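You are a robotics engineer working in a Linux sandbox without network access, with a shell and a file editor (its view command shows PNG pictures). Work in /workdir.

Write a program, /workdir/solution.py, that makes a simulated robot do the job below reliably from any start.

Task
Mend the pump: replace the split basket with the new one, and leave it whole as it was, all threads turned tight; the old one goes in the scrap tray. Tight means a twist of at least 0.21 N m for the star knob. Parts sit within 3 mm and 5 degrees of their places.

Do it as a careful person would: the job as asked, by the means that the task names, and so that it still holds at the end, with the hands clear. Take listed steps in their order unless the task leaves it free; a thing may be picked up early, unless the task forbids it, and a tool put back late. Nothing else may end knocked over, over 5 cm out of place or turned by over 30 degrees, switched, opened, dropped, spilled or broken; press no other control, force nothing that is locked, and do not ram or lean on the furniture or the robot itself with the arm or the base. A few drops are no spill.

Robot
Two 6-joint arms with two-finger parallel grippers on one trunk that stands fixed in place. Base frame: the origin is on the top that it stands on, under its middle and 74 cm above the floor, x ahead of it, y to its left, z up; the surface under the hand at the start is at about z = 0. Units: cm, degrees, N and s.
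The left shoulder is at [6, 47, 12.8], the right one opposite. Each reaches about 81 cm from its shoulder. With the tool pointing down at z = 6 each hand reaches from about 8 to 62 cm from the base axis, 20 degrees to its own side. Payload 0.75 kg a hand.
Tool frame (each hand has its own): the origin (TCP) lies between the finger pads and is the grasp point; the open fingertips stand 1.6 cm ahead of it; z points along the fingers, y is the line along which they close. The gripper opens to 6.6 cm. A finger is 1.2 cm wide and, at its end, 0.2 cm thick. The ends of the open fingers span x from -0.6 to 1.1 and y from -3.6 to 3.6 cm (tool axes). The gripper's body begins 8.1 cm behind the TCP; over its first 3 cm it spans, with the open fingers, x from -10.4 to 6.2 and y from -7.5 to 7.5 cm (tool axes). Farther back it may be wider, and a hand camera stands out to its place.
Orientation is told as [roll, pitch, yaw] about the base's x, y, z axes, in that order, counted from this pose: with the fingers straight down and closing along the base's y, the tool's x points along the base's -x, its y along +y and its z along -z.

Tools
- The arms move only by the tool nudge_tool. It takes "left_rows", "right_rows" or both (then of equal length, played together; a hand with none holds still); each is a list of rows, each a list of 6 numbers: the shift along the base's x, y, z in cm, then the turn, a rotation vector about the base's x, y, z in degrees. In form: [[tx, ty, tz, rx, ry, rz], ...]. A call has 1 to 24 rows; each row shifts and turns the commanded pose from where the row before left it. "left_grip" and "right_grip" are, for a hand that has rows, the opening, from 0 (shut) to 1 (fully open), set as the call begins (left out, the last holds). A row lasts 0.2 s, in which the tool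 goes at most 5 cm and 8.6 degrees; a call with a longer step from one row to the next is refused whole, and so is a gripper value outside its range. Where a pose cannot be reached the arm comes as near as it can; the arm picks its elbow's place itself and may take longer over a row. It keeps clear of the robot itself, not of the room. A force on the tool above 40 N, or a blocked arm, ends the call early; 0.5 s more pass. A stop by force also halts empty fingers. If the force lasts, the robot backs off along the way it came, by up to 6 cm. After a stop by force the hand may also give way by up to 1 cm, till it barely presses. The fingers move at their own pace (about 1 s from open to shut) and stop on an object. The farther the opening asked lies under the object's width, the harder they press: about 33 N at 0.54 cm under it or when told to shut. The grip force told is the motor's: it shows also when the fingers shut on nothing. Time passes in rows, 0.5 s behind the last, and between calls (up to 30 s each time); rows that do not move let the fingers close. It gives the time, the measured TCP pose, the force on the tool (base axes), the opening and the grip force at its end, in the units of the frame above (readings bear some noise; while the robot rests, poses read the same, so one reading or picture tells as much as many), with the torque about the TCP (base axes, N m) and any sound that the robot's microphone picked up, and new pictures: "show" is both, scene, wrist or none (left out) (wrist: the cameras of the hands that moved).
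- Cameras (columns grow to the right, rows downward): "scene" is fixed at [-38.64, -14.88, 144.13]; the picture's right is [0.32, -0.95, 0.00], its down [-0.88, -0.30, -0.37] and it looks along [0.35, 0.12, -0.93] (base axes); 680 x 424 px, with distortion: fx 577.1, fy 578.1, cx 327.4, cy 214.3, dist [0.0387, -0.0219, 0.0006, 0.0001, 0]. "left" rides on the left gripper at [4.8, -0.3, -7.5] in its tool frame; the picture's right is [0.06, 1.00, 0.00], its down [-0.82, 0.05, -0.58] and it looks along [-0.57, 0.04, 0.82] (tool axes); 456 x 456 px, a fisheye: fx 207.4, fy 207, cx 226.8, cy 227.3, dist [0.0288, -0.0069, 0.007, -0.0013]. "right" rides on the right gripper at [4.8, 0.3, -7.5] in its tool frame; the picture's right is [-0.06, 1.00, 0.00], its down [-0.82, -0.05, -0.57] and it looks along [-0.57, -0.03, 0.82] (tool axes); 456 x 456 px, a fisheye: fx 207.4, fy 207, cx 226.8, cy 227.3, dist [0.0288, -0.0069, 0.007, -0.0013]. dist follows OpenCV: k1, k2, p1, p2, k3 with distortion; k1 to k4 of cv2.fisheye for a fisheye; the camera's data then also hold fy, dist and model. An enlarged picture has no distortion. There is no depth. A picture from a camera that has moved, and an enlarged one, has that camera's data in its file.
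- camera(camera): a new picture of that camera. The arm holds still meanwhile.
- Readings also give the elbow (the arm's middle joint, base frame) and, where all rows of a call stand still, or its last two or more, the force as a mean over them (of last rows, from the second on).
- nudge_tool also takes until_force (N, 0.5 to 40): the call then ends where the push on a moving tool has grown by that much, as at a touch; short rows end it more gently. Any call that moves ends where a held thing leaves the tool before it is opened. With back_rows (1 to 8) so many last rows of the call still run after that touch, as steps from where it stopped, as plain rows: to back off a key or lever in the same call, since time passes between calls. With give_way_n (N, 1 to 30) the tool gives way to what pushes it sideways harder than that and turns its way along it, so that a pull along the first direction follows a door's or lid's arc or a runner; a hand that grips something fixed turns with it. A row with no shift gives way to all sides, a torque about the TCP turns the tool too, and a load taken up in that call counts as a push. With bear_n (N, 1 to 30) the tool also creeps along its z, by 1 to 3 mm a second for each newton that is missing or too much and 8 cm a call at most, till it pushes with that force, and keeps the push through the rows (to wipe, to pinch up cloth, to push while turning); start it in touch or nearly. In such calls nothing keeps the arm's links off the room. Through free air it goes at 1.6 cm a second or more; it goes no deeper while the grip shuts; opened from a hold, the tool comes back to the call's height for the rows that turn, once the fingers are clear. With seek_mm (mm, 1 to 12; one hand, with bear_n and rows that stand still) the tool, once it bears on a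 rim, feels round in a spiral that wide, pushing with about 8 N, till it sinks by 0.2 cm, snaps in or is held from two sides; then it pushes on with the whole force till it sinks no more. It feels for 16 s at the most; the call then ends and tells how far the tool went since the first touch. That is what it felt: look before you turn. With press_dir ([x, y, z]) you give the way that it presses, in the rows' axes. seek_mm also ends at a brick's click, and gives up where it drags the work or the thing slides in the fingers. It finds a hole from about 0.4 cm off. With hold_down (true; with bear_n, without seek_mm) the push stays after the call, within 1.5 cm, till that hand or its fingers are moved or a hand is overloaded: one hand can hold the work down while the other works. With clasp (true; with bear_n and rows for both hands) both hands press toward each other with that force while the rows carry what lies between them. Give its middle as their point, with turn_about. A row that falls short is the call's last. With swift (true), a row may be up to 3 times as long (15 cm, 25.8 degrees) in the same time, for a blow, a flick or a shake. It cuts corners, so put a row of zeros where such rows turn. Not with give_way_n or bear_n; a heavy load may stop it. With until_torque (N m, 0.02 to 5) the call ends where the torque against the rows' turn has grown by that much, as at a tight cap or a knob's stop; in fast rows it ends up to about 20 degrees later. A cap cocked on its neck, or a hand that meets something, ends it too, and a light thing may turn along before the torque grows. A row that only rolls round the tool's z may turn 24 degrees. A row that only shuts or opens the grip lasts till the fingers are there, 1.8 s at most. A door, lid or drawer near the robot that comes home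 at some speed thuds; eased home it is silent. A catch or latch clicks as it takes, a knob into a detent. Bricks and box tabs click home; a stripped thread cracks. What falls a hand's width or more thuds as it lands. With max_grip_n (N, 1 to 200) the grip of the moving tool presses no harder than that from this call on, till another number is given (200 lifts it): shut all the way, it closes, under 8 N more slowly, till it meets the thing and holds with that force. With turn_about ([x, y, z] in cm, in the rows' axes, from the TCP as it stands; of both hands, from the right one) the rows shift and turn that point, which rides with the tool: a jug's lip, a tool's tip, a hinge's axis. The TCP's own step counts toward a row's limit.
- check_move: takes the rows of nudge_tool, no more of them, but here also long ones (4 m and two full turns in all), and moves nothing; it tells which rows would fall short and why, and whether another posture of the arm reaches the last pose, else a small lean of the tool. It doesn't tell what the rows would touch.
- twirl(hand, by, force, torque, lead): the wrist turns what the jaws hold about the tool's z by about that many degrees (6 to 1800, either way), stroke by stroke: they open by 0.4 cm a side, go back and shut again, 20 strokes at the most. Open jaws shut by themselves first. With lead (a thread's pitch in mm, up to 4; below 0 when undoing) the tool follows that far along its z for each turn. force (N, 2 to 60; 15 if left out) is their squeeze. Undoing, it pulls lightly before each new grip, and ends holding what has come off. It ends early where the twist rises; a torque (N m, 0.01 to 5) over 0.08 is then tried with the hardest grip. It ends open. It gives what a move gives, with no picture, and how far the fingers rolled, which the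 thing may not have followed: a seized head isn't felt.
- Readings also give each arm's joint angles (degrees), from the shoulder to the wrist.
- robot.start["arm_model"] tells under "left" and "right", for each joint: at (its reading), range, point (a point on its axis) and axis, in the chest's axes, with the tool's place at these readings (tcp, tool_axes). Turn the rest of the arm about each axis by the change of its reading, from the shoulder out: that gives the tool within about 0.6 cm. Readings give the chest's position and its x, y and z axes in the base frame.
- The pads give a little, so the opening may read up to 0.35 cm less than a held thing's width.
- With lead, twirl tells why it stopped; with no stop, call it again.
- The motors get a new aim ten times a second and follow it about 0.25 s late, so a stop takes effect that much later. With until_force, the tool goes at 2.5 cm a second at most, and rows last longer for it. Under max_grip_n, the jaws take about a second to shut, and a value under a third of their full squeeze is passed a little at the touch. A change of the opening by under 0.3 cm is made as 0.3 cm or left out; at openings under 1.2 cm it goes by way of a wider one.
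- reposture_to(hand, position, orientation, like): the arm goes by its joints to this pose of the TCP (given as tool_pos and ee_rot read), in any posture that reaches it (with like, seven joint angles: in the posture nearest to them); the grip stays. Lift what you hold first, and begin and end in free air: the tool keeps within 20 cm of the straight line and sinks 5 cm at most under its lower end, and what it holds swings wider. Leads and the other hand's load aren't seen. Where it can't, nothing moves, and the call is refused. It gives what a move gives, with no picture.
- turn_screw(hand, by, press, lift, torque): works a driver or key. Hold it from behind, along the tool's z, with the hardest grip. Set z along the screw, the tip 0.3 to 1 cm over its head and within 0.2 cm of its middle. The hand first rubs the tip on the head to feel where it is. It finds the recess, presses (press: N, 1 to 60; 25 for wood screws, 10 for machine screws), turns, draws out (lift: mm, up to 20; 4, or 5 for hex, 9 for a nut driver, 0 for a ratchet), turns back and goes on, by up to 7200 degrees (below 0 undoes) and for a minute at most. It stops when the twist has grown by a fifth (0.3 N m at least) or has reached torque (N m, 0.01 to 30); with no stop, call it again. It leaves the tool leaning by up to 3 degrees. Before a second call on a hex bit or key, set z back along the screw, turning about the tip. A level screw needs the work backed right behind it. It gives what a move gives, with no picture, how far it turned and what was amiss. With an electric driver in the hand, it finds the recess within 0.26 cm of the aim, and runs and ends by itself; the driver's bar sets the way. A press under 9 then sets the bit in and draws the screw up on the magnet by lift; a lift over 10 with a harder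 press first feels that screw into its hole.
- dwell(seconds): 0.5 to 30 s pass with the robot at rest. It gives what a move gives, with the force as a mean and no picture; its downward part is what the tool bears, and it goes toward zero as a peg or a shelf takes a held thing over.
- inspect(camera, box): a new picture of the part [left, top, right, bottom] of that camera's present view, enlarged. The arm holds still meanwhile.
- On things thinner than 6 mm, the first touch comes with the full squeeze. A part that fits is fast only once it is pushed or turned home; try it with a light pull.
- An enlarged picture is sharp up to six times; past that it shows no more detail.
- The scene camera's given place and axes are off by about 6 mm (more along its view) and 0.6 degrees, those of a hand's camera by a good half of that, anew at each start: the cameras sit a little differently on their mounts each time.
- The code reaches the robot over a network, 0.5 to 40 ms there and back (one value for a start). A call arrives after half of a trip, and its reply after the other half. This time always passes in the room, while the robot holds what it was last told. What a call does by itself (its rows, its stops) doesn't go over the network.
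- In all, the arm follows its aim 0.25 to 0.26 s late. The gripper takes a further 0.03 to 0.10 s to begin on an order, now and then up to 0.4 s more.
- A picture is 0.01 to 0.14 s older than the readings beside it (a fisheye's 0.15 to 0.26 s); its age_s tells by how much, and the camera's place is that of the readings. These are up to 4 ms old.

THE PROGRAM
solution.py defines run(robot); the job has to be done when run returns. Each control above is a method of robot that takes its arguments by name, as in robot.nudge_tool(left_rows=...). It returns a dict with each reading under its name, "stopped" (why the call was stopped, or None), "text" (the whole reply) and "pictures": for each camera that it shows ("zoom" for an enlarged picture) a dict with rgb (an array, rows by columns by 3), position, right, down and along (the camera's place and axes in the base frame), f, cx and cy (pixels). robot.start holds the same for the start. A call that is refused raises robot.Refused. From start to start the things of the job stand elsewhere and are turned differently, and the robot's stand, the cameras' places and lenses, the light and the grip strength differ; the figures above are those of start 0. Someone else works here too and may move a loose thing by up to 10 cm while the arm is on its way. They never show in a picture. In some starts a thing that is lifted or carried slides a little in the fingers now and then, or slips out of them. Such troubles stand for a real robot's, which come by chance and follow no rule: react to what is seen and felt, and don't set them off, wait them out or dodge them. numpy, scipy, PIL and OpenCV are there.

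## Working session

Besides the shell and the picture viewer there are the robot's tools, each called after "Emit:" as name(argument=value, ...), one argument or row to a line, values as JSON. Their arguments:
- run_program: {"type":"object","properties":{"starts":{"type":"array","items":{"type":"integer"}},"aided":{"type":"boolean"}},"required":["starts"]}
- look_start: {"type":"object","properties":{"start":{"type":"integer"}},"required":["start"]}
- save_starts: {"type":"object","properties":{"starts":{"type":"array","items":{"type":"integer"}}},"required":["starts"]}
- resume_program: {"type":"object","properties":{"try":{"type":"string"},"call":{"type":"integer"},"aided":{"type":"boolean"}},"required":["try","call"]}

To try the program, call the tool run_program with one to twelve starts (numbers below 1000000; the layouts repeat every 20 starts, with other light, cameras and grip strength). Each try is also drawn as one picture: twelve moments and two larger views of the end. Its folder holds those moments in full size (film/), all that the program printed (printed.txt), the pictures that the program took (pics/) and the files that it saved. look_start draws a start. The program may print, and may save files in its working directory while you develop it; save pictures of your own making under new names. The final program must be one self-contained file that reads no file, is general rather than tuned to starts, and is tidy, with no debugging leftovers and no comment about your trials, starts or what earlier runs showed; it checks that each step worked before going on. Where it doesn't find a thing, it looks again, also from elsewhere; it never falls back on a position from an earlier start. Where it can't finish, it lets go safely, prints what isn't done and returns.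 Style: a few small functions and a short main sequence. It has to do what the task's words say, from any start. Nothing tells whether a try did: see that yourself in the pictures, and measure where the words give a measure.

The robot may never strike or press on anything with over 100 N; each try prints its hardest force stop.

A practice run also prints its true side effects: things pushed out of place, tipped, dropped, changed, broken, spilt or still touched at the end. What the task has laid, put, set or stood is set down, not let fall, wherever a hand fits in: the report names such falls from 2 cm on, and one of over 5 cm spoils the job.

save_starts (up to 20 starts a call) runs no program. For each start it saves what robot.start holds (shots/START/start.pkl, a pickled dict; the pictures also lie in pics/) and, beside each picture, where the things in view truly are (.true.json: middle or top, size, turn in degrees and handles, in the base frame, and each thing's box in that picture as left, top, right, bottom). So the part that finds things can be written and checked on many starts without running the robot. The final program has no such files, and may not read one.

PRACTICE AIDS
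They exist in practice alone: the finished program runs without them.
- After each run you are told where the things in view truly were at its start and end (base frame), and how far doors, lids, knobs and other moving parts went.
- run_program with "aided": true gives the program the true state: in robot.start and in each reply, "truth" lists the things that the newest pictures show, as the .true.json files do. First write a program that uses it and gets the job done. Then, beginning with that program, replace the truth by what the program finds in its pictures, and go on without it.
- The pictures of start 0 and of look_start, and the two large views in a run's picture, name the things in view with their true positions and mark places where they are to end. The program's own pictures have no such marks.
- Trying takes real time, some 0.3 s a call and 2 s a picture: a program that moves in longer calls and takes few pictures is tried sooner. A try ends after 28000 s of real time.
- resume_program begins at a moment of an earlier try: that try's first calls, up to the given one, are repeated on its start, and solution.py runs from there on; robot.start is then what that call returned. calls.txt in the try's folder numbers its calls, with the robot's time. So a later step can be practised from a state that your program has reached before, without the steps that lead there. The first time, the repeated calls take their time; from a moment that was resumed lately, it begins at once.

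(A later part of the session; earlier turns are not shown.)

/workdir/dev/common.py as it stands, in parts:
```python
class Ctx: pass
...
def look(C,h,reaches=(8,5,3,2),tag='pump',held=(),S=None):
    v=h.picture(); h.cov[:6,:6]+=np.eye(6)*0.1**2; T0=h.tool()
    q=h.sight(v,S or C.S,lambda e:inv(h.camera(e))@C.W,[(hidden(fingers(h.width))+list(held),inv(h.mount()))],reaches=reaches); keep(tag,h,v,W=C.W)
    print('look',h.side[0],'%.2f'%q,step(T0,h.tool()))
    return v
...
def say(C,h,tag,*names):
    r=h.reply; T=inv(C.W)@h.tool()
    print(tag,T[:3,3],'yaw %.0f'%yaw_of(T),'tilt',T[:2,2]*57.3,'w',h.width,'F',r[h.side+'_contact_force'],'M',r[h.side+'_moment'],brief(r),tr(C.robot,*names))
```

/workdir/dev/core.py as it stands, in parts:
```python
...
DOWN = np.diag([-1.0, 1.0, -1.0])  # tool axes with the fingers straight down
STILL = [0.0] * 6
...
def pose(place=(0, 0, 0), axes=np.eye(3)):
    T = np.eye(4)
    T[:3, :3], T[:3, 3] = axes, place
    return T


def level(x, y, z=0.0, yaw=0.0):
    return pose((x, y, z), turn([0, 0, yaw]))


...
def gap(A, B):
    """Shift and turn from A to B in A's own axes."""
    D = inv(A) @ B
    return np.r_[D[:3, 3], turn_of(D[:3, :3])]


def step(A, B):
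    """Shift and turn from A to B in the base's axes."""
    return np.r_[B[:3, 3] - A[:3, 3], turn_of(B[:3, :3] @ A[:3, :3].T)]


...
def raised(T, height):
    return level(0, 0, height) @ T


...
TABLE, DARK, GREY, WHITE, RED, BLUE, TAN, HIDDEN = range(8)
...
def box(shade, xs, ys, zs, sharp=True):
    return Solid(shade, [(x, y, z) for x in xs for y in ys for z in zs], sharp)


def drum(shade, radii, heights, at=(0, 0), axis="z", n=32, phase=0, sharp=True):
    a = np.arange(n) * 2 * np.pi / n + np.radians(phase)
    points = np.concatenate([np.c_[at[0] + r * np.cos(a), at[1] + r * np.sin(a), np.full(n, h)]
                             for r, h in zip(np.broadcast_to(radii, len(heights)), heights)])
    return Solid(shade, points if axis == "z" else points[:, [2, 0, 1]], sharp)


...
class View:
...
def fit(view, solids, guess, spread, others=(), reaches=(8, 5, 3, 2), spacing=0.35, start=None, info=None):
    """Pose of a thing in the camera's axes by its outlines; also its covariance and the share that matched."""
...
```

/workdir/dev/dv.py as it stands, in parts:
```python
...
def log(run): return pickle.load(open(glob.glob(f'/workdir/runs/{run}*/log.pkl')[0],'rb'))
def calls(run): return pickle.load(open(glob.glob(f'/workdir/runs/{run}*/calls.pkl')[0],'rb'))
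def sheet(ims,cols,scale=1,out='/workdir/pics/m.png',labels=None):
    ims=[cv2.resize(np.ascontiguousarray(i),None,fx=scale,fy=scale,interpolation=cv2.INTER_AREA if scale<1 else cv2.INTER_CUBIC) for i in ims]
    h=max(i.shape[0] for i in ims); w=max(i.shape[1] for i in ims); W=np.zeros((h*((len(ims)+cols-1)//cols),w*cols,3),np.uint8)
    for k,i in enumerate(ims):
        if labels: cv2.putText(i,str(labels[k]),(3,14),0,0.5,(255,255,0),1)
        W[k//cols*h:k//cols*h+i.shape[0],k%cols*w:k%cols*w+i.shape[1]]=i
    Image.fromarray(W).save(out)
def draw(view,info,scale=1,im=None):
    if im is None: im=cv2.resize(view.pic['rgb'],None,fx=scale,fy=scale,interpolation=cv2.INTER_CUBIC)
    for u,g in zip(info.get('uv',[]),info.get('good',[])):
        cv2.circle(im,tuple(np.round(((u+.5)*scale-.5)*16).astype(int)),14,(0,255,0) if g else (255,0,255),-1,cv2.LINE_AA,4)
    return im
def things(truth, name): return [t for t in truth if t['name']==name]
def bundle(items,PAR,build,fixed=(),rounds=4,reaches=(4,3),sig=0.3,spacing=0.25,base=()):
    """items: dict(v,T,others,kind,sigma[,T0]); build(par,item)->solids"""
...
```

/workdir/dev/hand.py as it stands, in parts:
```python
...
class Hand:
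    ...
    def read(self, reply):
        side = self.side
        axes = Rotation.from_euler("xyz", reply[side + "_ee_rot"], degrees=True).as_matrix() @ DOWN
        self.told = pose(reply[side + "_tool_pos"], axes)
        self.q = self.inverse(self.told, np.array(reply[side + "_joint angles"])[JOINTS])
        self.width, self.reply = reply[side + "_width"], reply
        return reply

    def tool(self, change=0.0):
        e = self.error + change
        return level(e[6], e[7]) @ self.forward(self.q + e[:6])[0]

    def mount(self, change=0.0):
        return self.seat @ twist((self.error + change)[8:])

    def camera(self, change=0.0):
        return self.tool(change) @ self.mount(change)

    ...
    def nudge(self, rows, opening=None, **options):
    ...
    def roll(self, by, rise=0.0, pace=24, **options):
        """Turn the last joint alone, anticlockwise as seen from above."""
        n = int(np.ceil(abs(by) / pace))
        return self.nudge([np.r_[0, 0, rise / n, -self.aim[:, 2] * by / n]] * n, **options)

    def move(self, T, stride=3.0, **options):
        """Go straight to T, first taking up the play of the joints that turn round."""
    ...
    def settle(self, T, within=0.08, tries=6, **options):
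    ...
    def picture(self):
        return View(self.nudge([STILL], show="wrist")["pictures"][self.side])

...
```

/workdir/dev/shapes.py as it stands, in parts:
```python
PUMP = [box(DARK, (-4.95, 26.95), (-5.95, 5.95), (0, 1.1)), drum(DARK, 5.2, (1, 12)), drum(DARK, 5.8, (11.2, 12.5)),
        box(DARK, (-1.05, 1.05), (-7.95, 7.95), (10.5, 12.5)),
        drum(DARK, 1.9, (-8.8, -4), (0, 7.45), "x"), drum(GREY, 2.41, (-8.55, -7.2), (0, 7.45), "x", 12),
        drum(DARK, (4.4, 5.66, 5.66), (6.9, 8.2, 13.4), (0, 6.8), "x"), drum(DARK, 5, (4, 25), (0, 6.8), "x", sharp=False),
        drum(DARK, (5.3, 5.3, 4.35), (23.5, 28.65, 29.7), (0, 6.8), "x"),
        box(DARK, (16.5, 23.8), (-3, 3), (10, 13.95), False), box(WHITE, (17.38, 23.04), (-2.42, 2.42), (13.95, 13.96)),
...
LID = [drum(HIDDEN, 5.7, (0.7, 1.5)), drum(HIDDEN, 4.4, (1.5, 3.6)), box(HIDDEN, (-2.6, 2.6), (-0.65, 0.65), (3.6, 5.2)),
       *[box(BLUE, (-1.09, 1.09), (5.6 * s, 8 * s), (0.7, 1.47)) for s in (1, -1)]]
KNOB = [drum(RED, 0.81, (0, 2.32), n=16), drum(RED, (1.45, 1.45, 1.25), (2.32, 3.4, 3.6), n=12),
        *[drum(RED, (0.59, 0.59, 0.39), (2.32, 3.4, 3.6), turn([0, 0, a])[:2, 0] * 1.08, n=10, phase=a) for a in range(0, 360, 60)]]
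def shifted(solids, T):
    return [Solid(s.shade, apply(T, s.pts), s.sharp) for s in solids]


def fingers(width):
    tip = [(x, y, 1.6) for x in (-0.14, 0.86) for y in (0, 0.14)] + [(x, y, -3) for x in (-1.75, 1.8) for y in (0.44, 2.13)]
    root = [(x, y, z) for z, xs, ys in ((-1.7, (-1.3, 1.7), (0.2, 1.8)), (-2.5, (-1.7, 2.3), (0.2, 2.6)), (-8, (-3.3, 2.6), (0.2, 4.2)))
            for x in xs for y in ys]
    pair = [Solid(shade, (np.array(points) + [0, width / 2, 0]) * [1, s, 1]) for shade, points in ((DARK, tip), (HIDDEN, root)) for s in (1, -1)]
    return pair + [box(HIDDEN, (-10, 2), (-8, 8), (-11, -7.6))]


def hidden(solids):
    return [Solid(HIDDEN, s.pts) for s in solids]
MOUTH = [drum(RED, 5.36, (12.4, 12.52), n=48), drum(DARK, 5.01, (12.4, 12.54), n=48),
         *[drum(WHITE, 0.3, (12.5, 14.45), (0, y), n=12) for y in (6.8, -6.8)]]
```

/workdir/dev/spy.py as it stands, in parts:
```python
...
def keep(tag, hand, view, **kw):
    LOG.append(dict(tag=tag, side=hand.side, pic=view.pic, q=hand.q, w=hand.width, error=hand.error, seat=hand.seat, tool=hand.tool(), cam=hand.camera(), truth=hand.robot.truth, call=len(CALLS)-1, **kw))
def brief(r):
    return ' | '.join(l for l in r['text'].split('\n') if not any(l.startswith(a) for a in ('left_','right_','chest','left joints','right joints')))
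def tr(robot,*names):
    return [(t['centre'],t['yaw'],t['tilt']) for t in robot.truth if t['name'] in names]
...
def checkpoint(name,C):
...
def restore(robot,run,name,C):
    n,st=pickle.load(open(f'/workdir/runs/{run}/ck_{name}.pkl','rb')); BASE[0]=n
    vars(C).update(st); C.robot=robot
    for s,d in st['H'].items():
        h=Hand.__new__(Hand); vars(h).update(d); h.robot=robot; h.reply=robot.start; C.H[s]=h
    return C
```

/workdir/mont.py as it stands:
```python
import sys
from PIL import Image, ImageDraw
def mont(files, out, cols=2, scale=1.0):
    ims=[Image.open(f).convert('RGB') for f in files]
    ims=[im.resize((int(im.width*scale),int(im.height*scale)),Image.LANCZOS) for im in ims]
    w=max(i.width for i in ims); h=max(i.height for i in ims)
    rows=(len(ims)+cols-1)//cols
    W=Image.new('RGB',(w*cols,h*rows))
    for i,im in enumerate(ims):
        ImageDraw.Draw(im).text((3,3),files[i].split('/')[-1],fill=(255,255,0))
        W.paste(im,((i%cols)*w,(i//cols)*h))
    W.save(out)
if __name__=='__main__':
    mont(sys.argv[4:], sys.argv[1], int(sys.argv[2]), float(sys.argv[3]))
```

View /workdir/pics/m.png

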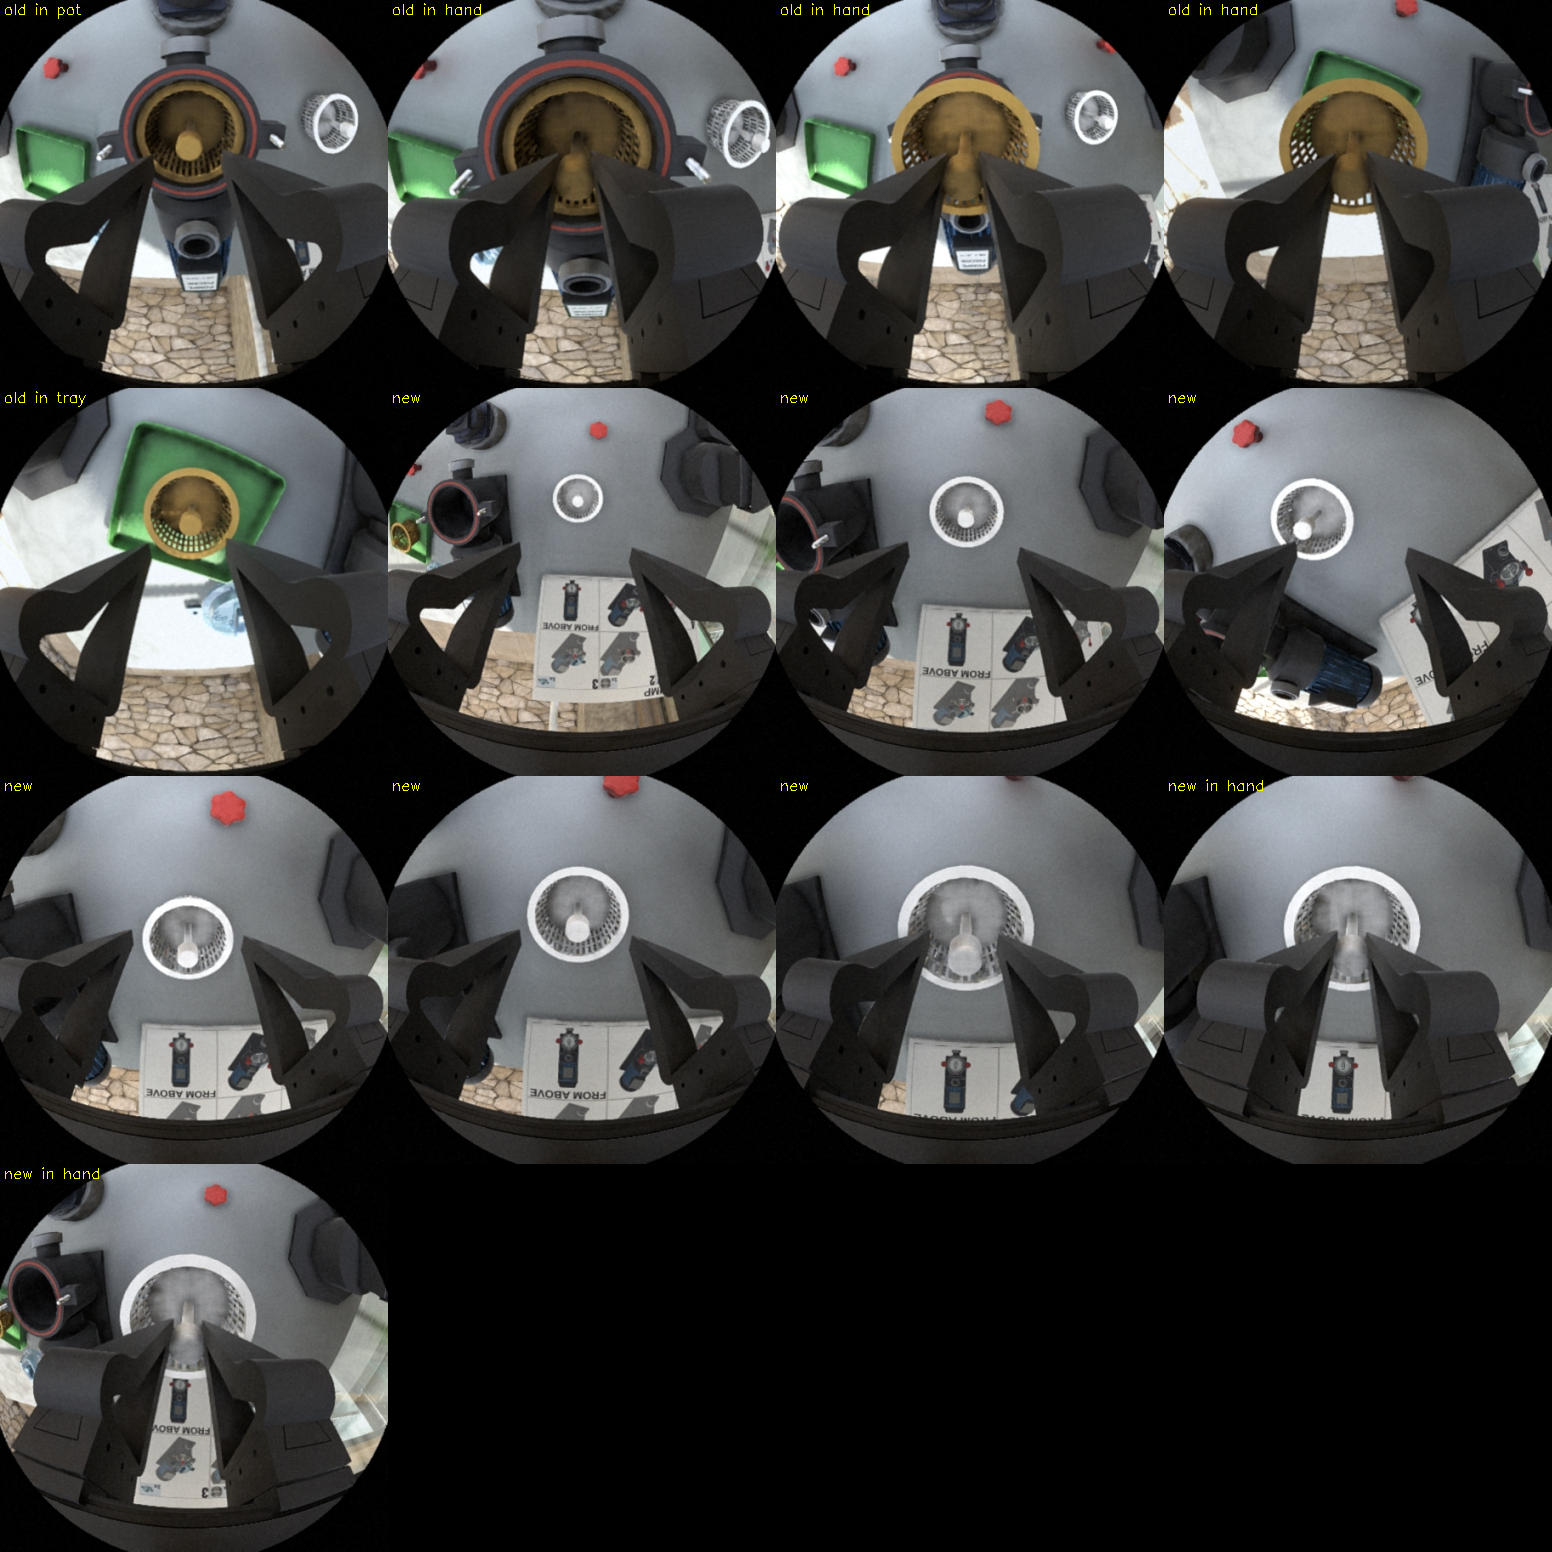

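```bash
cd /workdir/dev; python3 - <<'EOF'
exec(open('dv.py').read())
Cs=calls('016')
for n,kw,r in Cs[-6:]:
    print(r['left_width'],r['left_contact_force'],things(r['truth'],'new basket'))
EOF
cd ..; ls runs/016_start1/pics | tail -3; python3 mont.py pics/m.png 2 1 $(ls runs/016_start1/pics/*left.png | tail -1) $(ls runs/016_start1/film/*.png | tail -1)
```

```text
1.61 [-1.0, -0.9, -5.5] [{'name': 'new basket', 'centre': [16.0, 20.2, 19.0], 'size': [8.8, 8.8, 8.0], 'yaw': -1.0, 'tilt': 0, 'foot_top_z': [15.0, 23.1]}]
1.61 [-1.5, 0.4, -5.5] [{'name': 'new basket', 'centre': [16.0, 20.2, 19.1], 'size': [8.8, 8.8, 8.0], 'yaw': -1.0, 'tilt': 0, 'foot_top_z': [15.1, 23.2]}]
1.56 [-3.0, 15.6, -6.3] [{'name': 'new basket', 'centre': [16.0, 1.8, 18.8], 'size': [8.8, 8.8, 8.0], 'yaw': -2.0, 'tilt': 81, 'foot_top_z': [13.5, 24.1]}]
1.56 [4.5, -17.1, 5.2] [{'name': 'new basket', 'centre': [16.1, 2.0, 19.1], 'size': [8.8, 8.8, 8.0], 'yaw': -1.0, 'tilt': 80, 'foot_top_z': [13.8, 24.5]}]
1.56 [4.3, -15.8, 4.6] [{'name': 'new basket', 'centre': [16.2, 2.2, 19.5], 'size': [8.8, 8.8, 8.0], 'yaw': -1.0, 'tilt': 79, 'foot_top_z': [14.1, 24.9]}]
1.56 [4.1, -15.5, 5.3] [{'name': 'new basket', 'centre': [16.2, 2.2, 19.5], 'size': [8.8, 8.8, 8.0], 'yaw': -1.0, 'tilt': 79, 'foot_top_z': [14.1, 24.9]}]
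360_left.png
364_left.json
364_left.png
```

View /workdir/pics/m.png

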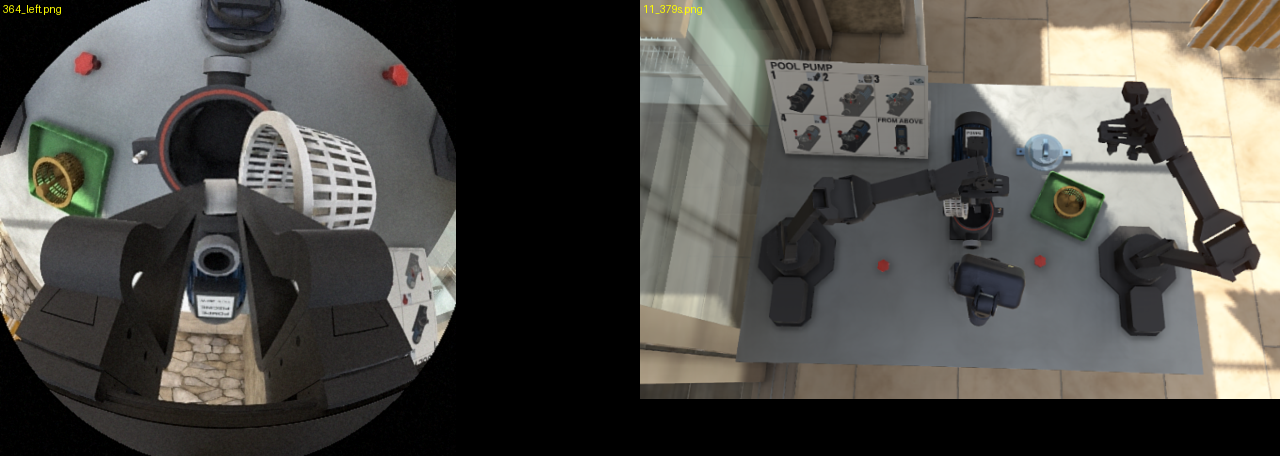

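```bash
cd /workdir/dev; cat > b2.py <<'EOF'
exec(open('dv.py').read())
L=log('016')
PAR=dict(ro=4.4,ri=3.7,z0=4.7,z1=5.0,kr=0.8,k0=6.4,k1=8.0)
def build(p,it):
    sh=WHITE if it['kind']=='new' else TAN
    return [drum(sh,p['ro'],(p['z0'],p['z1'])),drum(GREY,p['ri'],(p['z0'],p['z1']+0.02)),drum(HIDDEN,(3.1,3.8),(0,4.7)),drum(sh,p['kr'],(p['k0'],p['k1']),n=16)]
items=[]
for l in L:
    kind=l['tag'][:3]; t=things(l['truth'],'new basket' if kind=='new' else 'split basket')[0]
    v=View(l['pic']); cam=l['cam']; c=t['centre']
    items.append(dict(v=v,kind=kind,T=inv(cam)@level(c[0],c[1],c[2]-4),others=[(hidden(fingers(l['w'])),inv(cam)@l['tool'])],sigma=(.15,.15,.1,1,1,1),l=l))
PAR=bundle(items,PAR,build,fixed=(),rounds=6,reaches=(6,3),spacing=0.2)
for it in items: print(it['l']['tag'],'%.2f'%it['q'],gap(inv(it['l']['cam'])@level(*(np.array(things(it['l']['truth'],'new basket' if it['kind']=='new' else 'split basket')[0]['centre'])-[0,0,4])),it['T']))
sheet([draw(it['v'],it['info'],2)[120:560,220:700] for it in items],5,0.65)
EOF
python3 b2.py
```

```text
r0 q 0.836 step 0.10; r1 q 0.881 step 0.10; r2 q 0.890 step 0.09; r3 q 0.889 step 0.09; r4 q 0.890 step 0.08; r5 q 0.890 step 0.06; 
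ro=4.48(11) ri=3.75(9) z0=4.77(89) z1=4.92(35) kr=0.88(6) k0=6.29(44) k1=7.84(34)
old in pot 0.89 [-0.04  0.03  0.14  0.38 -0.14 -0.07]
old in hand 0.67 [ 0.03 -0.03  0.08  0.04 -0.43  0.26]
old in hand 0.71 [ 0.05 -0.01  0.05 -0.09 -0.43 -0.06]
old in hand 0.80 [-0.18  0.16  0.02  1.23  0.52 -0.02]
old in tray 0.93 [-0.15  0.01  0.13  0.38 -0.06 -0.21]
new 0.99 [ 0.03 -0.17  0.18 -0.35  0.15  0.01]
new 0.99 [ 0.01 -0.01  0.11 -0.02 -0.08 -0.24]
new 0.94 [ 0.09  0.02  0.11 -0.44 -0.36 -0.07]
new 0.95 [ 0.03  0.09  0.09 -0.22 -0.4  -0.1 ]
new 0.95 [-0.    0.05  0.09 -0.12 -0.31 -0.03]
new 0.91 [ 0.03  0.13  0.08 -0.08 -0.47 -0.12]
new in hand 0.92 [-0.    0.14  0.09 -0.37 -0.1   0.1 ]
new in hand 0.93 [ 0.02 -0.02  0.05 -0.48 -0.3   0.09]
```

View /workdir/pics/m.png

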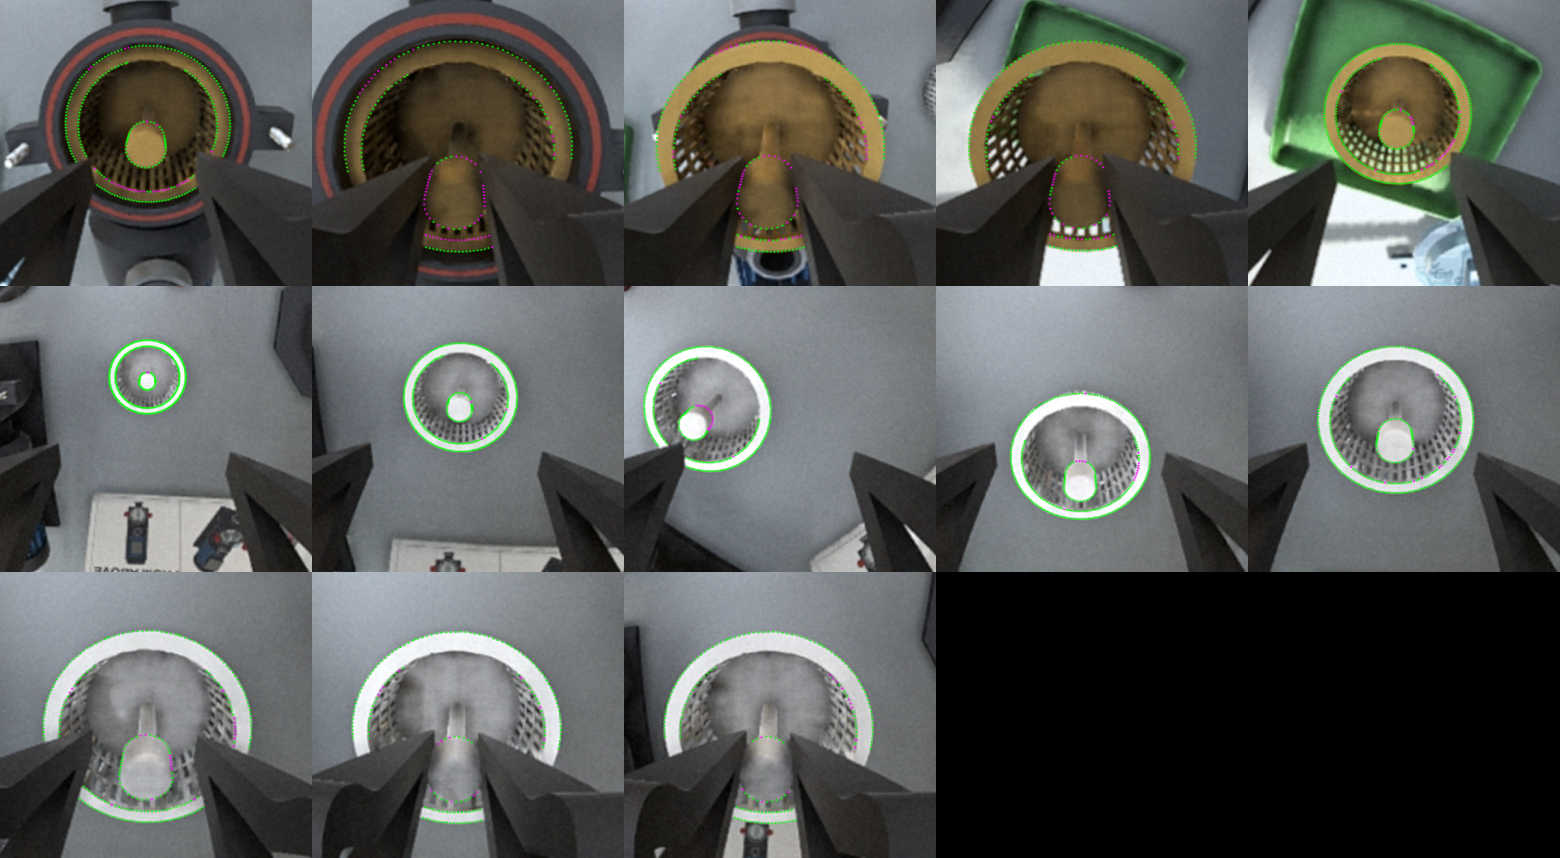

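```bash
cd /workdir/dev; cat >> shapes.py <<'EOF'


def basket(shade):
    return [drum(shade, 4.43, (4.8, 5)), drum(GREY, 3.72, (4.8, 5.02)), drum(HIDDEN, (3.1, 3.8), (0, 4.8)), drum(shade, 0.85, (6.4, 8), n=16)]
EOF
cat > b3.py <<'EOF'
exec(open('dv.py').read())
L=log('015')
PAR=dict(fr=5.7,hr=0.4,ex=1.09,ey=8.0,e0=0.7,e1=1.47,hx=2.56,hy=0.65,h0=3.6,h1=5.2)
def build(p,it):
    S=[drum(BLUE,p['fr'],(p['e0'],p['e1']),n=48), drum(BLUE,4.4,(1.5,3.6),sharp=False), box(BLUE,(-p['hx'],p['hx']),(-p['hy'],p['hy']),(p['h0'],p['h1']),False)]
    for s in (1,-1): S+=[box(BLUE,(-p['ex'],p['ex']),(5.6*s,p['ey']*s),(p['e0'],p['e1'])),drum(DARK,p['hr'],(p['e1']-.02,p['e1']+.01),(0,6.8*s),n=16)]
    return S
items=[]
for l in L:
    if l['tag'] not in ('lid in hand','lid on table'): continue
    t=things(l['truth'],'strainer lid')[0]
    v=View(l['pic']); cam=l['cam']; c=t['centre']
    items.append(dict(v=v,T=inv(cam)@level(c[0],c[1],c[2]-2.6),others=[(hidden(fingers(l['w'])),inv(cam)@l['tool']),(PUMP,inv(cam)@level(16,-1))],sigma=(.15,.15,.1,1,1,1),l=l))
items=items[1:]
for it in items: it['T0']=it['T']
PAR=bundle(items,PAR,build,fixed=('hx','hy','h0','h1','e0','e1'),rounds=5,reaches=(6,3),spacing=0.12)
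for it in items: print(it['l']['tag'],'%.2f'%it['q'],gap(it['T0'],it['T']))
sheet([draw(it['v'],it['info'],3)[150:750,250:1100] for it in items],2,0.9)
EOF
python3 b3.py
```

```text
r0 q 0.783 step 0.12; r1 q 0.974 step 0.01; r2 q 0.979 step 0.00; r3 q 0.975 step 0.01; r4 q 0.974 step 0.00; 
fr=5.82(10) hr=0.38(9) ex=1.07(8) ey=8.02(15)
lid in hand 0.98 [-0.06  0.07 -0.03  0.08 -0.17  0.09]
lid in hand 0.96 [-0.06  0.03  0.1   0.67  0.12  0.01]
lid on table 0.98 [ 0.03 -0.01  0.05  0.01  0.3  -0.12]
```

View /workdir/pics/m.png

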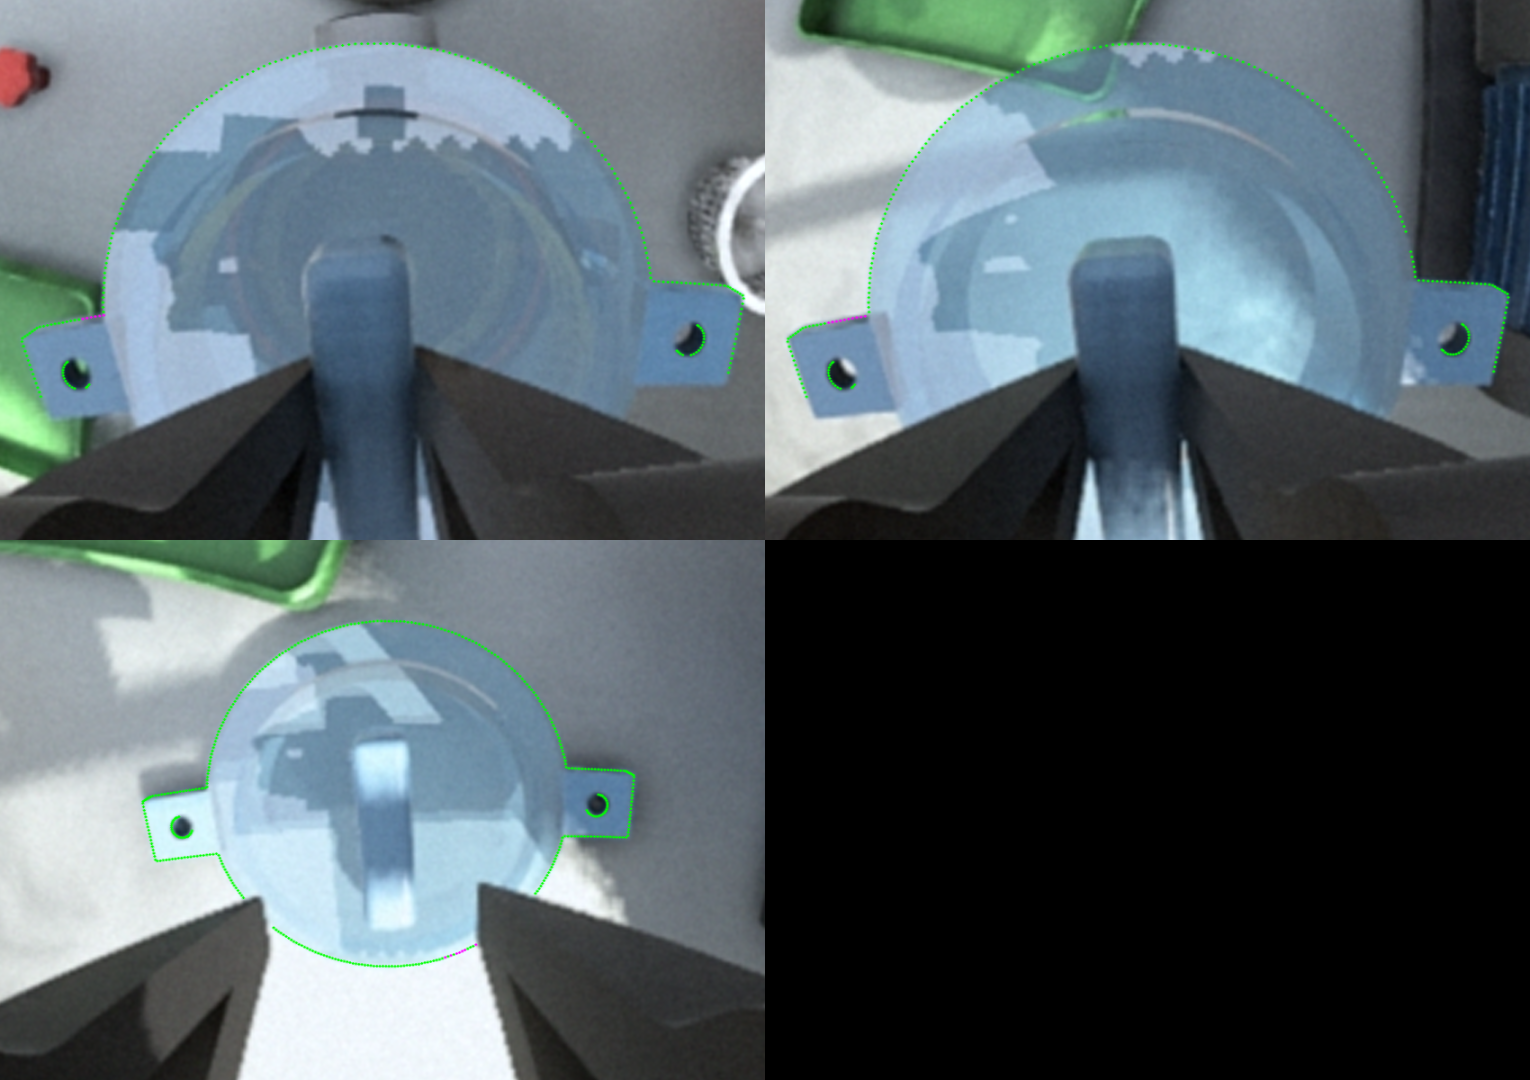

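```bash
cd /workdir/dev; python3 - <<'EOF'
s=open('shapes.py').read()
a=s.index("LID = ["); b=s.index("KNOB = [")
s=s[:a]+'''LID = [drum(BLUE, 5.8, (0.7, 1.47), n=48), drum(BLUE, 4.4, (0, 3.6), sharp=False), box(BLUE, (-2.6, 2.6), (-0.65, 0.65), (3.6, 5.2), False),
       *[box(BLUE, (-1.08, 1.08), (5.6 * s, 8 * s), (0.7, 1.47)) for s in (1, -1)],
       *[drum(DARK, 0.39, (1.45, 1.48), (0, 6.8 * s), n=16) for s in (1, -1)]]
'''+s[b:]
open('shapes.py','w').write(s)
s=open('common.py').read()
s=s.replace("[(hidden(fingers(h.width))+list(held),inv(h.mount()))]","[(hidden(fingers(h.width)),inv(h.mount()))]+list(held)")
s+='''
def see(C,h,v,S,guess,spread,reaches=(12,8,5,3,2),spacing=0.2):
    cam=h.camera(); T,_,q=fit(v,S,inv(cam)@guess,spread,[(hidden(fingers(h.width)),inv(h.mount())),(C.S,inv(cam)@C.W)],reaches=reaches,spacing=spacing)
    print('see %.2f'%q,step(guess,cam@T)); return cam@T
def inhand(C,h,S,grip,tag,pump=True,spread=(.2,.2,.2,2,2,2)):
    v=look(C,h,tag=tag,held=[(hidden(S),inv(h.mount())@grip)]) if pump else h.picture()
    if not pump: keep(tag,h,v)
    return inv(h.tool())@see(C,h,v,S,h.tool()@grip,spread)
'''
open('common.py','w').write(s)
EOF
cat > e11.py <<'EOF'
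def main(robot):
    C=restore(robot,'015_start1','open',Ctx()); W=C.W; L,R=C.H['left'],C.H['right']; C.S=PUMP+MOUTH
    h=R
    h.move(W@pose((0,0,19),DOWN),opening=3.6)
    h.settle(W@pose((0,0,13.9),DOWN)); h.nudge([STILL],opening=0); say(C,h,'grip','split basket')
    h.move(raised(h.tool(),10.5))
    spot=(21.5,-28.4)
    h.move(pose((*spot,24.4),DOWN)); dz=7.6
    h.move(pose((*spot,dz+1.5),DOWN)); h.move(pose((*spot,dz-0.3),DOWN)); say(C,h,'down','split basket')
    h.nudge([STILL],opening=4); h.move(raised(h.tool(),7))
    h.move(pose((26,-35,30),DOWN))
    h=L; h.read(robot.dwell(seconds=0.5)); S=basket(WHITE)
    B=level(16,20); h.move(B@pose((0,0,13),DOWN),opening=5); B=see(C,h,h.picture(),S,B,(1,1,.2,1,1,.01))
    h.settle(B@pose((0,0,7.2),DOWN)); h.nudge([STILL],opening=0); say(C,h,'grip','new basket'); grip=inv(h.tool())@B
    h.move(raised(h.tool(),17.3)); grip=inhand(C,h,S,grip,'new',False)
    h.move(W@level(0,0,17)@inv(grip)); h.settle(W@level(0,0,13.5)@inv(grip),within=0.15); grip=inhand(C,h,S,grip,'new'); say(C,h,'over','new basket')
    h.settle(W@level(0,0,9)@inv(grip)); grip=inhand(C,h,S,grip,'new'); say(C,h,'in','new basket')
    h.settle(W@level(0,0,8)@inv(grip)); say(C,h,'in','new basket')
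    h.move(W@level(0,0,6.3)@inv(grip)); say(C,h,'in','new basket')
    h.nudge([STILL],opening=4); h.move(raised(h.tool(),6)); v=look(C,h,tag='new in pot'); see(C,h,v,S,W@level(0,0,6.7),(.3,.3,.5,3,3,.01)); say(C,h,'up','new basket')
    h.move(pose((22,30,36),DOWN))
    h=R; h.read(robot.dwell(seconds=0.5)); C.S=PUMP+MOUTH; S=LID
    B=level(38,-22); h.move(B@pose((0,0,12),DOWN),opening=4); B=see(C,h,h.picture(),S,B,(1,1,.2,1,1,5))
    h.settle(B@pose((0,0,5.35),DOWN)); h.nudge([STILL],opening=0); grip=inv(h.tool())@B; say(C,h,'grip','strainer lid')
    h.move(raised(h.tool(),17)); grip=inhand(C,h,S,grip,'lid',False)
    h.move(W@level(0,0,16.5)@inv(grip)); grip=inhand(C,h,S,grip,'lid')
    h.settle(W@level(0,0,14.3)@inv(grip)); C.grip=grip=inhand(C,h,S,grip,'lid'); say(C,h,'over','strainer lid')
    checkpoint('lid',C)
    def rel(): return gap(W,h.tool()@grip)
    for d in ((0,0),(0.1,0),(-0.1,0),(0,0.1),(0,-0.1),(0.2,0),(0,0.2)):
        h.settle(W@level(*d,14.15)@inv(grip),within=0.05,tries=8); a=rel()
        h.move(W@level(*d,13.2)@inv(grip)); print(d,a,rel(),h.reply['right_contact_force'],tr(robot,'strainer lid'))
        h.move(W@level(*d,14.5)@inv(grip))
    grip=inhand(C,h,S,grip,'lid')
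EOF
cat core.py hand.py shapes.py spy.py common.py e11.py > ../solution.py
```

```text
(no output)
```

Emit:
resume_program(
  try="015_start1",
  call=276,
  aided=true,
)

```text
start 1: the program ran to its end; ended at 437 s after 115 calls; force stops 0; side effects: poolpump lid is still touched; picture: runs/017_start1/film.png
truly, at the start (base frame, cm): new basket middle [15.8, 19.9, 4.0], turned -2.0 degrees; strainer lid middle [16.0, -1.0, 14.4], turned -90.0 degrees; star knob middle [16.0, 5.8, 15.1], turned -90.0 degrees; star knob middle [16.0, -7.8, 15.1], turned -90.0 degrees; poolpump scrap top [21.5, -28.4, 0.4], turned -115.0 degrees; pool pump middle [26.4, -1.0, 7.3], turned -90.0 degrees; scrap tray middle [21.5, -28.4, 1.4], turned -115.0 degrees; pool pump leaflet middle [45.2, 32.8, 13.3], turned -91.0 degrees
truly, at the end (base frame, cm): new basket middle [16.1, -0.9, 10.7], turned -1.0 degrees; strainer lid middle [16.1, -1.0, 17.2], turned -90.0 degrees; star knob middle [2.7, 22.8, 1.8], turned -150.0 degrees; star knob middle [5.0, -19.9, 1.8], turned -30.0 degrees; split basket middle [21.6, -28.3, 4.4], turned -90.0 degrees; poolpump scrap top [21.5, -28.3, 0.4], turned -115.0 degrees; pool pump middle [26.4, -1.0, 7.3], turned -90.0 degrees; scrap tray middle [21.5, -28.3, 1.4], turned -115.0 degrees; pool pump leaflet middle [45.2, 32.8, 13.3], turned -91.0 degrees
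1 F [3.7, -14.8, 3.8] M [0.06, 0.04, -0.05] time_s: 361.6 [([16.1, -0.9, 17.0], -1.0, 1)]
look l 0.96 [ 0.   -0.03 -0.01 -0.02  0.01 -0.05]
see 0.96 [ 0.02 -0.01 -0.   -0.19 -0.17 -0.  ]
in [ 0.16  0.03 16.39] yaw 1 tilt [-0.14 -1.  ] w 1.61 F [2.2, -12.4, 2.7] M [0.1, -0.03, 0.07] time_s: 363.5 [([16.1, -1.0, 12.8], -1.0, 1)]
in [ 0.23  0.   15.5 ] yaw 0 tilt [-0.33 -0.77] w 1.61 F [-1.7, 3.7, 0.3] M [-0.03, -0.04, 0.14] time_s: 366.0 [([16.1, -1.1, 11.9], -1.0, 1)]
in [ 0.17  0.21 14.26] yaw 0 tilt [-0.34 -0.87] w 1.61 F [1.5, -6.7, 14.7] M [0.34, 0.01, 0.02] time_s: 366.7 [([16.1, -0.9, 10.7], -1.0, 0)]
look l 0.95 [-0.    0.03 -0.01  0.08 -0.   -0.01]
see 0.92 [-0.05  0.04  0.33 -0.73 -0.25 -0.  ]
up [ 0.21  0.23 19.58] yaw 0 tilt [-0.33  0.03] w 4.03 F [-1.5, 5.6, -4.5] M [-0.12, -0.1, -0.08] time_s: 369.7 [([16.1, -0.9, 10.7], -1.0, 0)]
see 0.91 [ 0.   -0.11  0.1   0.1   0.32 -0.01]
grip [ 22.19 -21.     5.68] yaw -0 tilt [-0.11  0.37] w 1.31 F [-6.9, -4.5, -0.3] M [-0.03, -0.13, 0.02] time_s: 382.9 [([38.0, -22.0, 2.6], -90.0, 0)]
see 0.94 [ 0.03  0.14  0.02  0.43 -0.03 -0.13]
look r 0.96 [ 0.03 -0.02  0.   -0.05 -0.03 -0.07]
see 0.92 [-0.    0.01  0.01 -0.37 -0.16 -0.37]
look r 0.92 [-0.01  0.02  0.01  0.03 -0.01  0.01]
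see 0.96 [-0.    0.    0.   -0.03  0.06  0.1 ]
over [ 0.12 -0.16 19.58] yaw 0 tilt [ 0.25 -0.66] w 1.31 F [-0.3, -3.7, -0.7] M [0.08, 0.05, 0.06] time_s: 393.8 [([16.0, -1.2, 16.6], -90.0, 1)]
CHECKPOINT lid 333
(0, 0) [ 0.02 -0.   14.18  0.21 -0.07  0.  ] [ 0.06 -0.07 13.09  0.01 -0.07 -0.16] [1.7, 9.5, 3.5] [([16.1, -1.1, 15.7], -90.0, 0)]
(0.1, 0) [ 0.09  0.09 14.18  0.1  -0.08 -0.29] [ 0.03 -0.03 13.03 -0.2   0.03 -0.26] [2.0, 14.5, 2.6] [([16.0, -1.1, 15.6], -90.0, 0)]
(-0.1, 0) [ 0.04 -0.01 14.15  0.21 -0.17  0.1 ] [-0.11 -0.07 13.26  0.01 -0.07  0.05] [2.8, 7.6, 2.3] [([15.9, -1.1, 15.9], -90.0, 0)]
(0, 0.1) [-0.04  0.06 14.1  -0.19 -0.07  0.1 ] [ 0.05  0.01 13.3   0.31 -0.27  0.05] [1.9, 14.4, 2.3] [([16.1, -1.0, 15.9], -90.0, 1)]
(0, -0.1) [-0.03  0.06 14.13  0.32 -0.06  0.5 ] [-0.06 -0.06 13.32  0.31 -0.07  0.05] [2.7, 15.5, 1.7] [([15.9, -1.1, 15.9], -90.0, 1)]
(0.2, 0) [ 0.18 -0.02 14.07 -0.08  0.23  0.  ] [ 0.08 -0.06 13.06 -0.07  0.34  0.14] [3.0, 13.1, 2.8] [([16.1, -1.1, 15.6], -90.0, 0)]
(0, 0.2) [-0.13  0.26 14.06  0.2   0.12 -0.09] [-0.1   0.04 13.3  -0.28  0.14  0.36] [2.2, 14.6, 1.7] [([15.9, -1.0, 15.9], -90.0, 0)]
look r 0.87 [-0.02 -0.01 -0.   -0.04  0.01 -0.  ]
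see 0.95 [ 0.    0.02  0.    0.27 -0.08 -0.07]
```

```bash
cd /workdir; cut -c1-200 runs/017*/printed.txt | head -26
```

```text
grip [-0.   -0.07 13.85] yaw -0 tilt [0.04 0.35] w 1.61 F [2.4, 12.1, 1.4] M [-0.09, 0.06, 0.09] time_s: 336.6 [([16.0, -1.1, 10.7], -90.0, 0)]
down [  5.54 -27.32   7.55] yaw 0 tilt [0.17 0.2 ] w 1.61 F [-0.7, -3.2, 16.3] M [-0.21, 0.32, 0.03] time_s: 342.9 [([21.6, -28.3, 4.4], -90.0, 0)]
see 0.95 [-0.2  -0.04  0.2  -0.04 -0.43  0.  ]
grip [-0.11 20.82  7.58] yaw 0 tilt [ 0.48 -0.83] w 1.61 F [-2.0, -1.8, 0.2] M [0.07, -0.03, 0.03] time_s: 355.6 [([15.8, 19.6, 4.0], -1.0, 0)]
see 0.89 [-0.04 -0.14 -0.04  0.29  0.05 -0.12]
look l 0.98 [ 0.04  0.07 -0.04  0.12  0.03  0.04]
see 0.92 [ 0.02 -0.02 -0.01 -0.36 -0.29 -0.04]
over [ 0.24  0.15 20.58] yaw 1 tilt [ 0.14 -0.87] w 1.61 F [3.7, -14.8, 3.8] M [0.06, 0.04, -0.05] time_s: 361.6 [([16.1, -0.9, 17.0], -1.0, 1)]
look l 0.96 [ 0.   -0.03 -0.01 -0.02  0.01 -0.05]
see 0.96 [ 0.02 -0.01 -0.   -0.19 -0.17 -0.  ]
in [ 0.16  0.03 16.39] yaw 1 tilt [-0.14 -1.  ] w 1.61 F [2.2, -12.4, 2.7] M [0.1, -0.03, 0.07] time_s: 363.5 [([16.1, -1.0, 12.8], -1.0, 1)]
in [ 0.23  0.   15.5 ] yaw 0 tilt [-0.33 -0.77] w 1.61 F [-1.7, 3.7, 0.3] M [-0.03, -0.04, 0.14] time_s: 366.0 [([16.1, -1.1, 11.9], -1.0, 1)]
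in [ 0.17  0.21 14.26] yaw 0 tilt [-0.34 -0.87] w 1.61 F [1.5, -6.7, 14.7] M [0.34, 0.01, 0.02] time_s: 366.7 [([16.1, -0.9, 10.7], -1.0, 0)]
look l 0.95 [-0.    0.03 -0.01  0.08 -0.   -0.01]
see 0.92 [-0.05  0.04  0.33 -0.73 -0.25 -0.  ]
up [ 0.21  0.23 19.58] yaw 0 tilt [-0.33  0.03] w 4.03 F [-1.5, 5.6, -4.5] M [-0.12, -0.1, -0.08] time_s: 369.7 [([16.1, -0.9, 10.7], -1.0, 0)]
see 0.91 [ 0.   -0.11  0.1   0.1   0.32 -0.01]
grip [ 22.19 -21.     5.68] yaw -0 tilt [-0.11  0.37] w 1.31 F [-6.9, -4.5, -0.3] M [-0.03, -0.13, 0.02] time_s: 382.9 [([38.0, -22.0, 2.6], -90.0, 0)]
see 0.94 [ 0.03  0.14  0.02  0.43 -0.03 -0.13]
look r 0.96 [ 0.03 -0.02  0.   -0.05 -0.03 -0.07]
see 0.92 [-0.    0.01  0.01 -0.37 -0.16 -0.37]
look r 0.92 [-0.01  0.02  0.01  0.03 -0.01  0.01]
see 0.96 [-0.    0.    0.   -0.03  0.06  0.1 ]
over [ 0.12 -0.16 19.58] yaw 0 tilt [ 0.25 -0.66] w 1.31 F [-0.3, -3.7, -0.7] M [0.08, 0.05, 0.06] time_s: 393.8 [([16.0, -1.2, 16.6], -90.0, 1)]
CHECKPOINT lid 333
(0, 0) [ 0.02 -0.   14.18  0.21 -0.07  0.  ] [ 0.06 -0.07 13.09  0.01 -0.07 -0.16] [1.7, 9.5, 3.5] [([16.1, -1.1, 15.7], -90.0, 0)]
```

```bash
cd /workdir/dev; cat > e12.py <<'EOF'
def main(robot):
    C=restore(robot,'017_start1','lid',Ctx()); W=C.W; L,R=C.H['left'],C.H['right']; C.S=PUMP+MOUTH; grip=C.grip
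    h=R
    h.settle(W@level(0,0,14.15)@inv(grip)); h.move(W@level(0,0,12.8)@inv(grip)); h.move(W@level(0,0,11.4)@inv(grip)); say(C,h,'lid','strainer lid'); print(gap(W,h.tool()@grip))
    h.nudge([STILL],opening=3.5); h.move(raised(h.tool(),6)); C.S=PUMP+MOUTH[2:]+shifted(LID,level(0,0,11.8)); look(C,h,tag='lid on')
    h.move(pose((5,-20,24),DOWN),opening=5); h.move(pose((5,-20,10),DOWN))
    B=see(C,h,h.picture(),KNOB,level(5,-20),(1,1,.2,1,1,15),spacing=0.1)
    h.settle(B@pose((0,0,3.8),DOWN)); h.nudge([STILL],opening=0); grip=inv(h.tool())@B; say(C,h,'grip','star knob')
    h.move(raised(h.tool(),18)); grip=inhand(C,h,KNOB,grip,'knob',False)
    A=W@level(0,-6.8,0,120)
    h.move(A@level(0,0,18)@inv(grip)); grip=inhand(C,h,KNOB,grip,'knob'); print(gap(inv(pose((0,0,3.8),DOWN)),grip))
    h.settle(A@level(0,0,14.9)@inv(grip)); C.grip=grip=inhand(C,h,KNOB,grip,'knob'); say(C,h,'over','star knob')
    checkpoint('knob',C)
    def rel(tag): print(tag,gap(A,h.tool()@grip)[:3],'q6 %.1f'%h.q[5],'F',h.reply['right_contact_force'],'M',h.reply['right_moment'],'w',h.width,tr(robot,'star knob')[1],brief(h.reply)[:90].split('| right joints')[0])
    h.settle(A@level(0,0,14.7)@inv(grip),within=0.05); rel('over')
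    h.move(A@level(0,0,13.6)@inv(grip)); rel('down')
    for i in range(16):
        if i:
            h.nudge([STILL],opening=4.6); h.roll(180); T=A@pose((0,0,17.75-0.05*i),DOWN)
            if norm(step(h.tool(),T)[:3])>0.2: h.settle(T,within=0.12)
            h.nudge([STILL],opening=0)
        if i<11:
            h.roll(-180,rise=-0.05); rel('turn %d'%i)
        else:
            for k in range(18):
                h.roll(-10); rel('step %d %d'%(i,k))
                if abs(h.reply['right_moment'][2])>0.2: break
            else: continue
            for k in range(25):
                h.roll(-2); rel('tight %d'%k)
            break
EOF
cat core.py hand.py shapes.py spy.py common.py e12.py > ../solution.py
```

```text
(no output)
```

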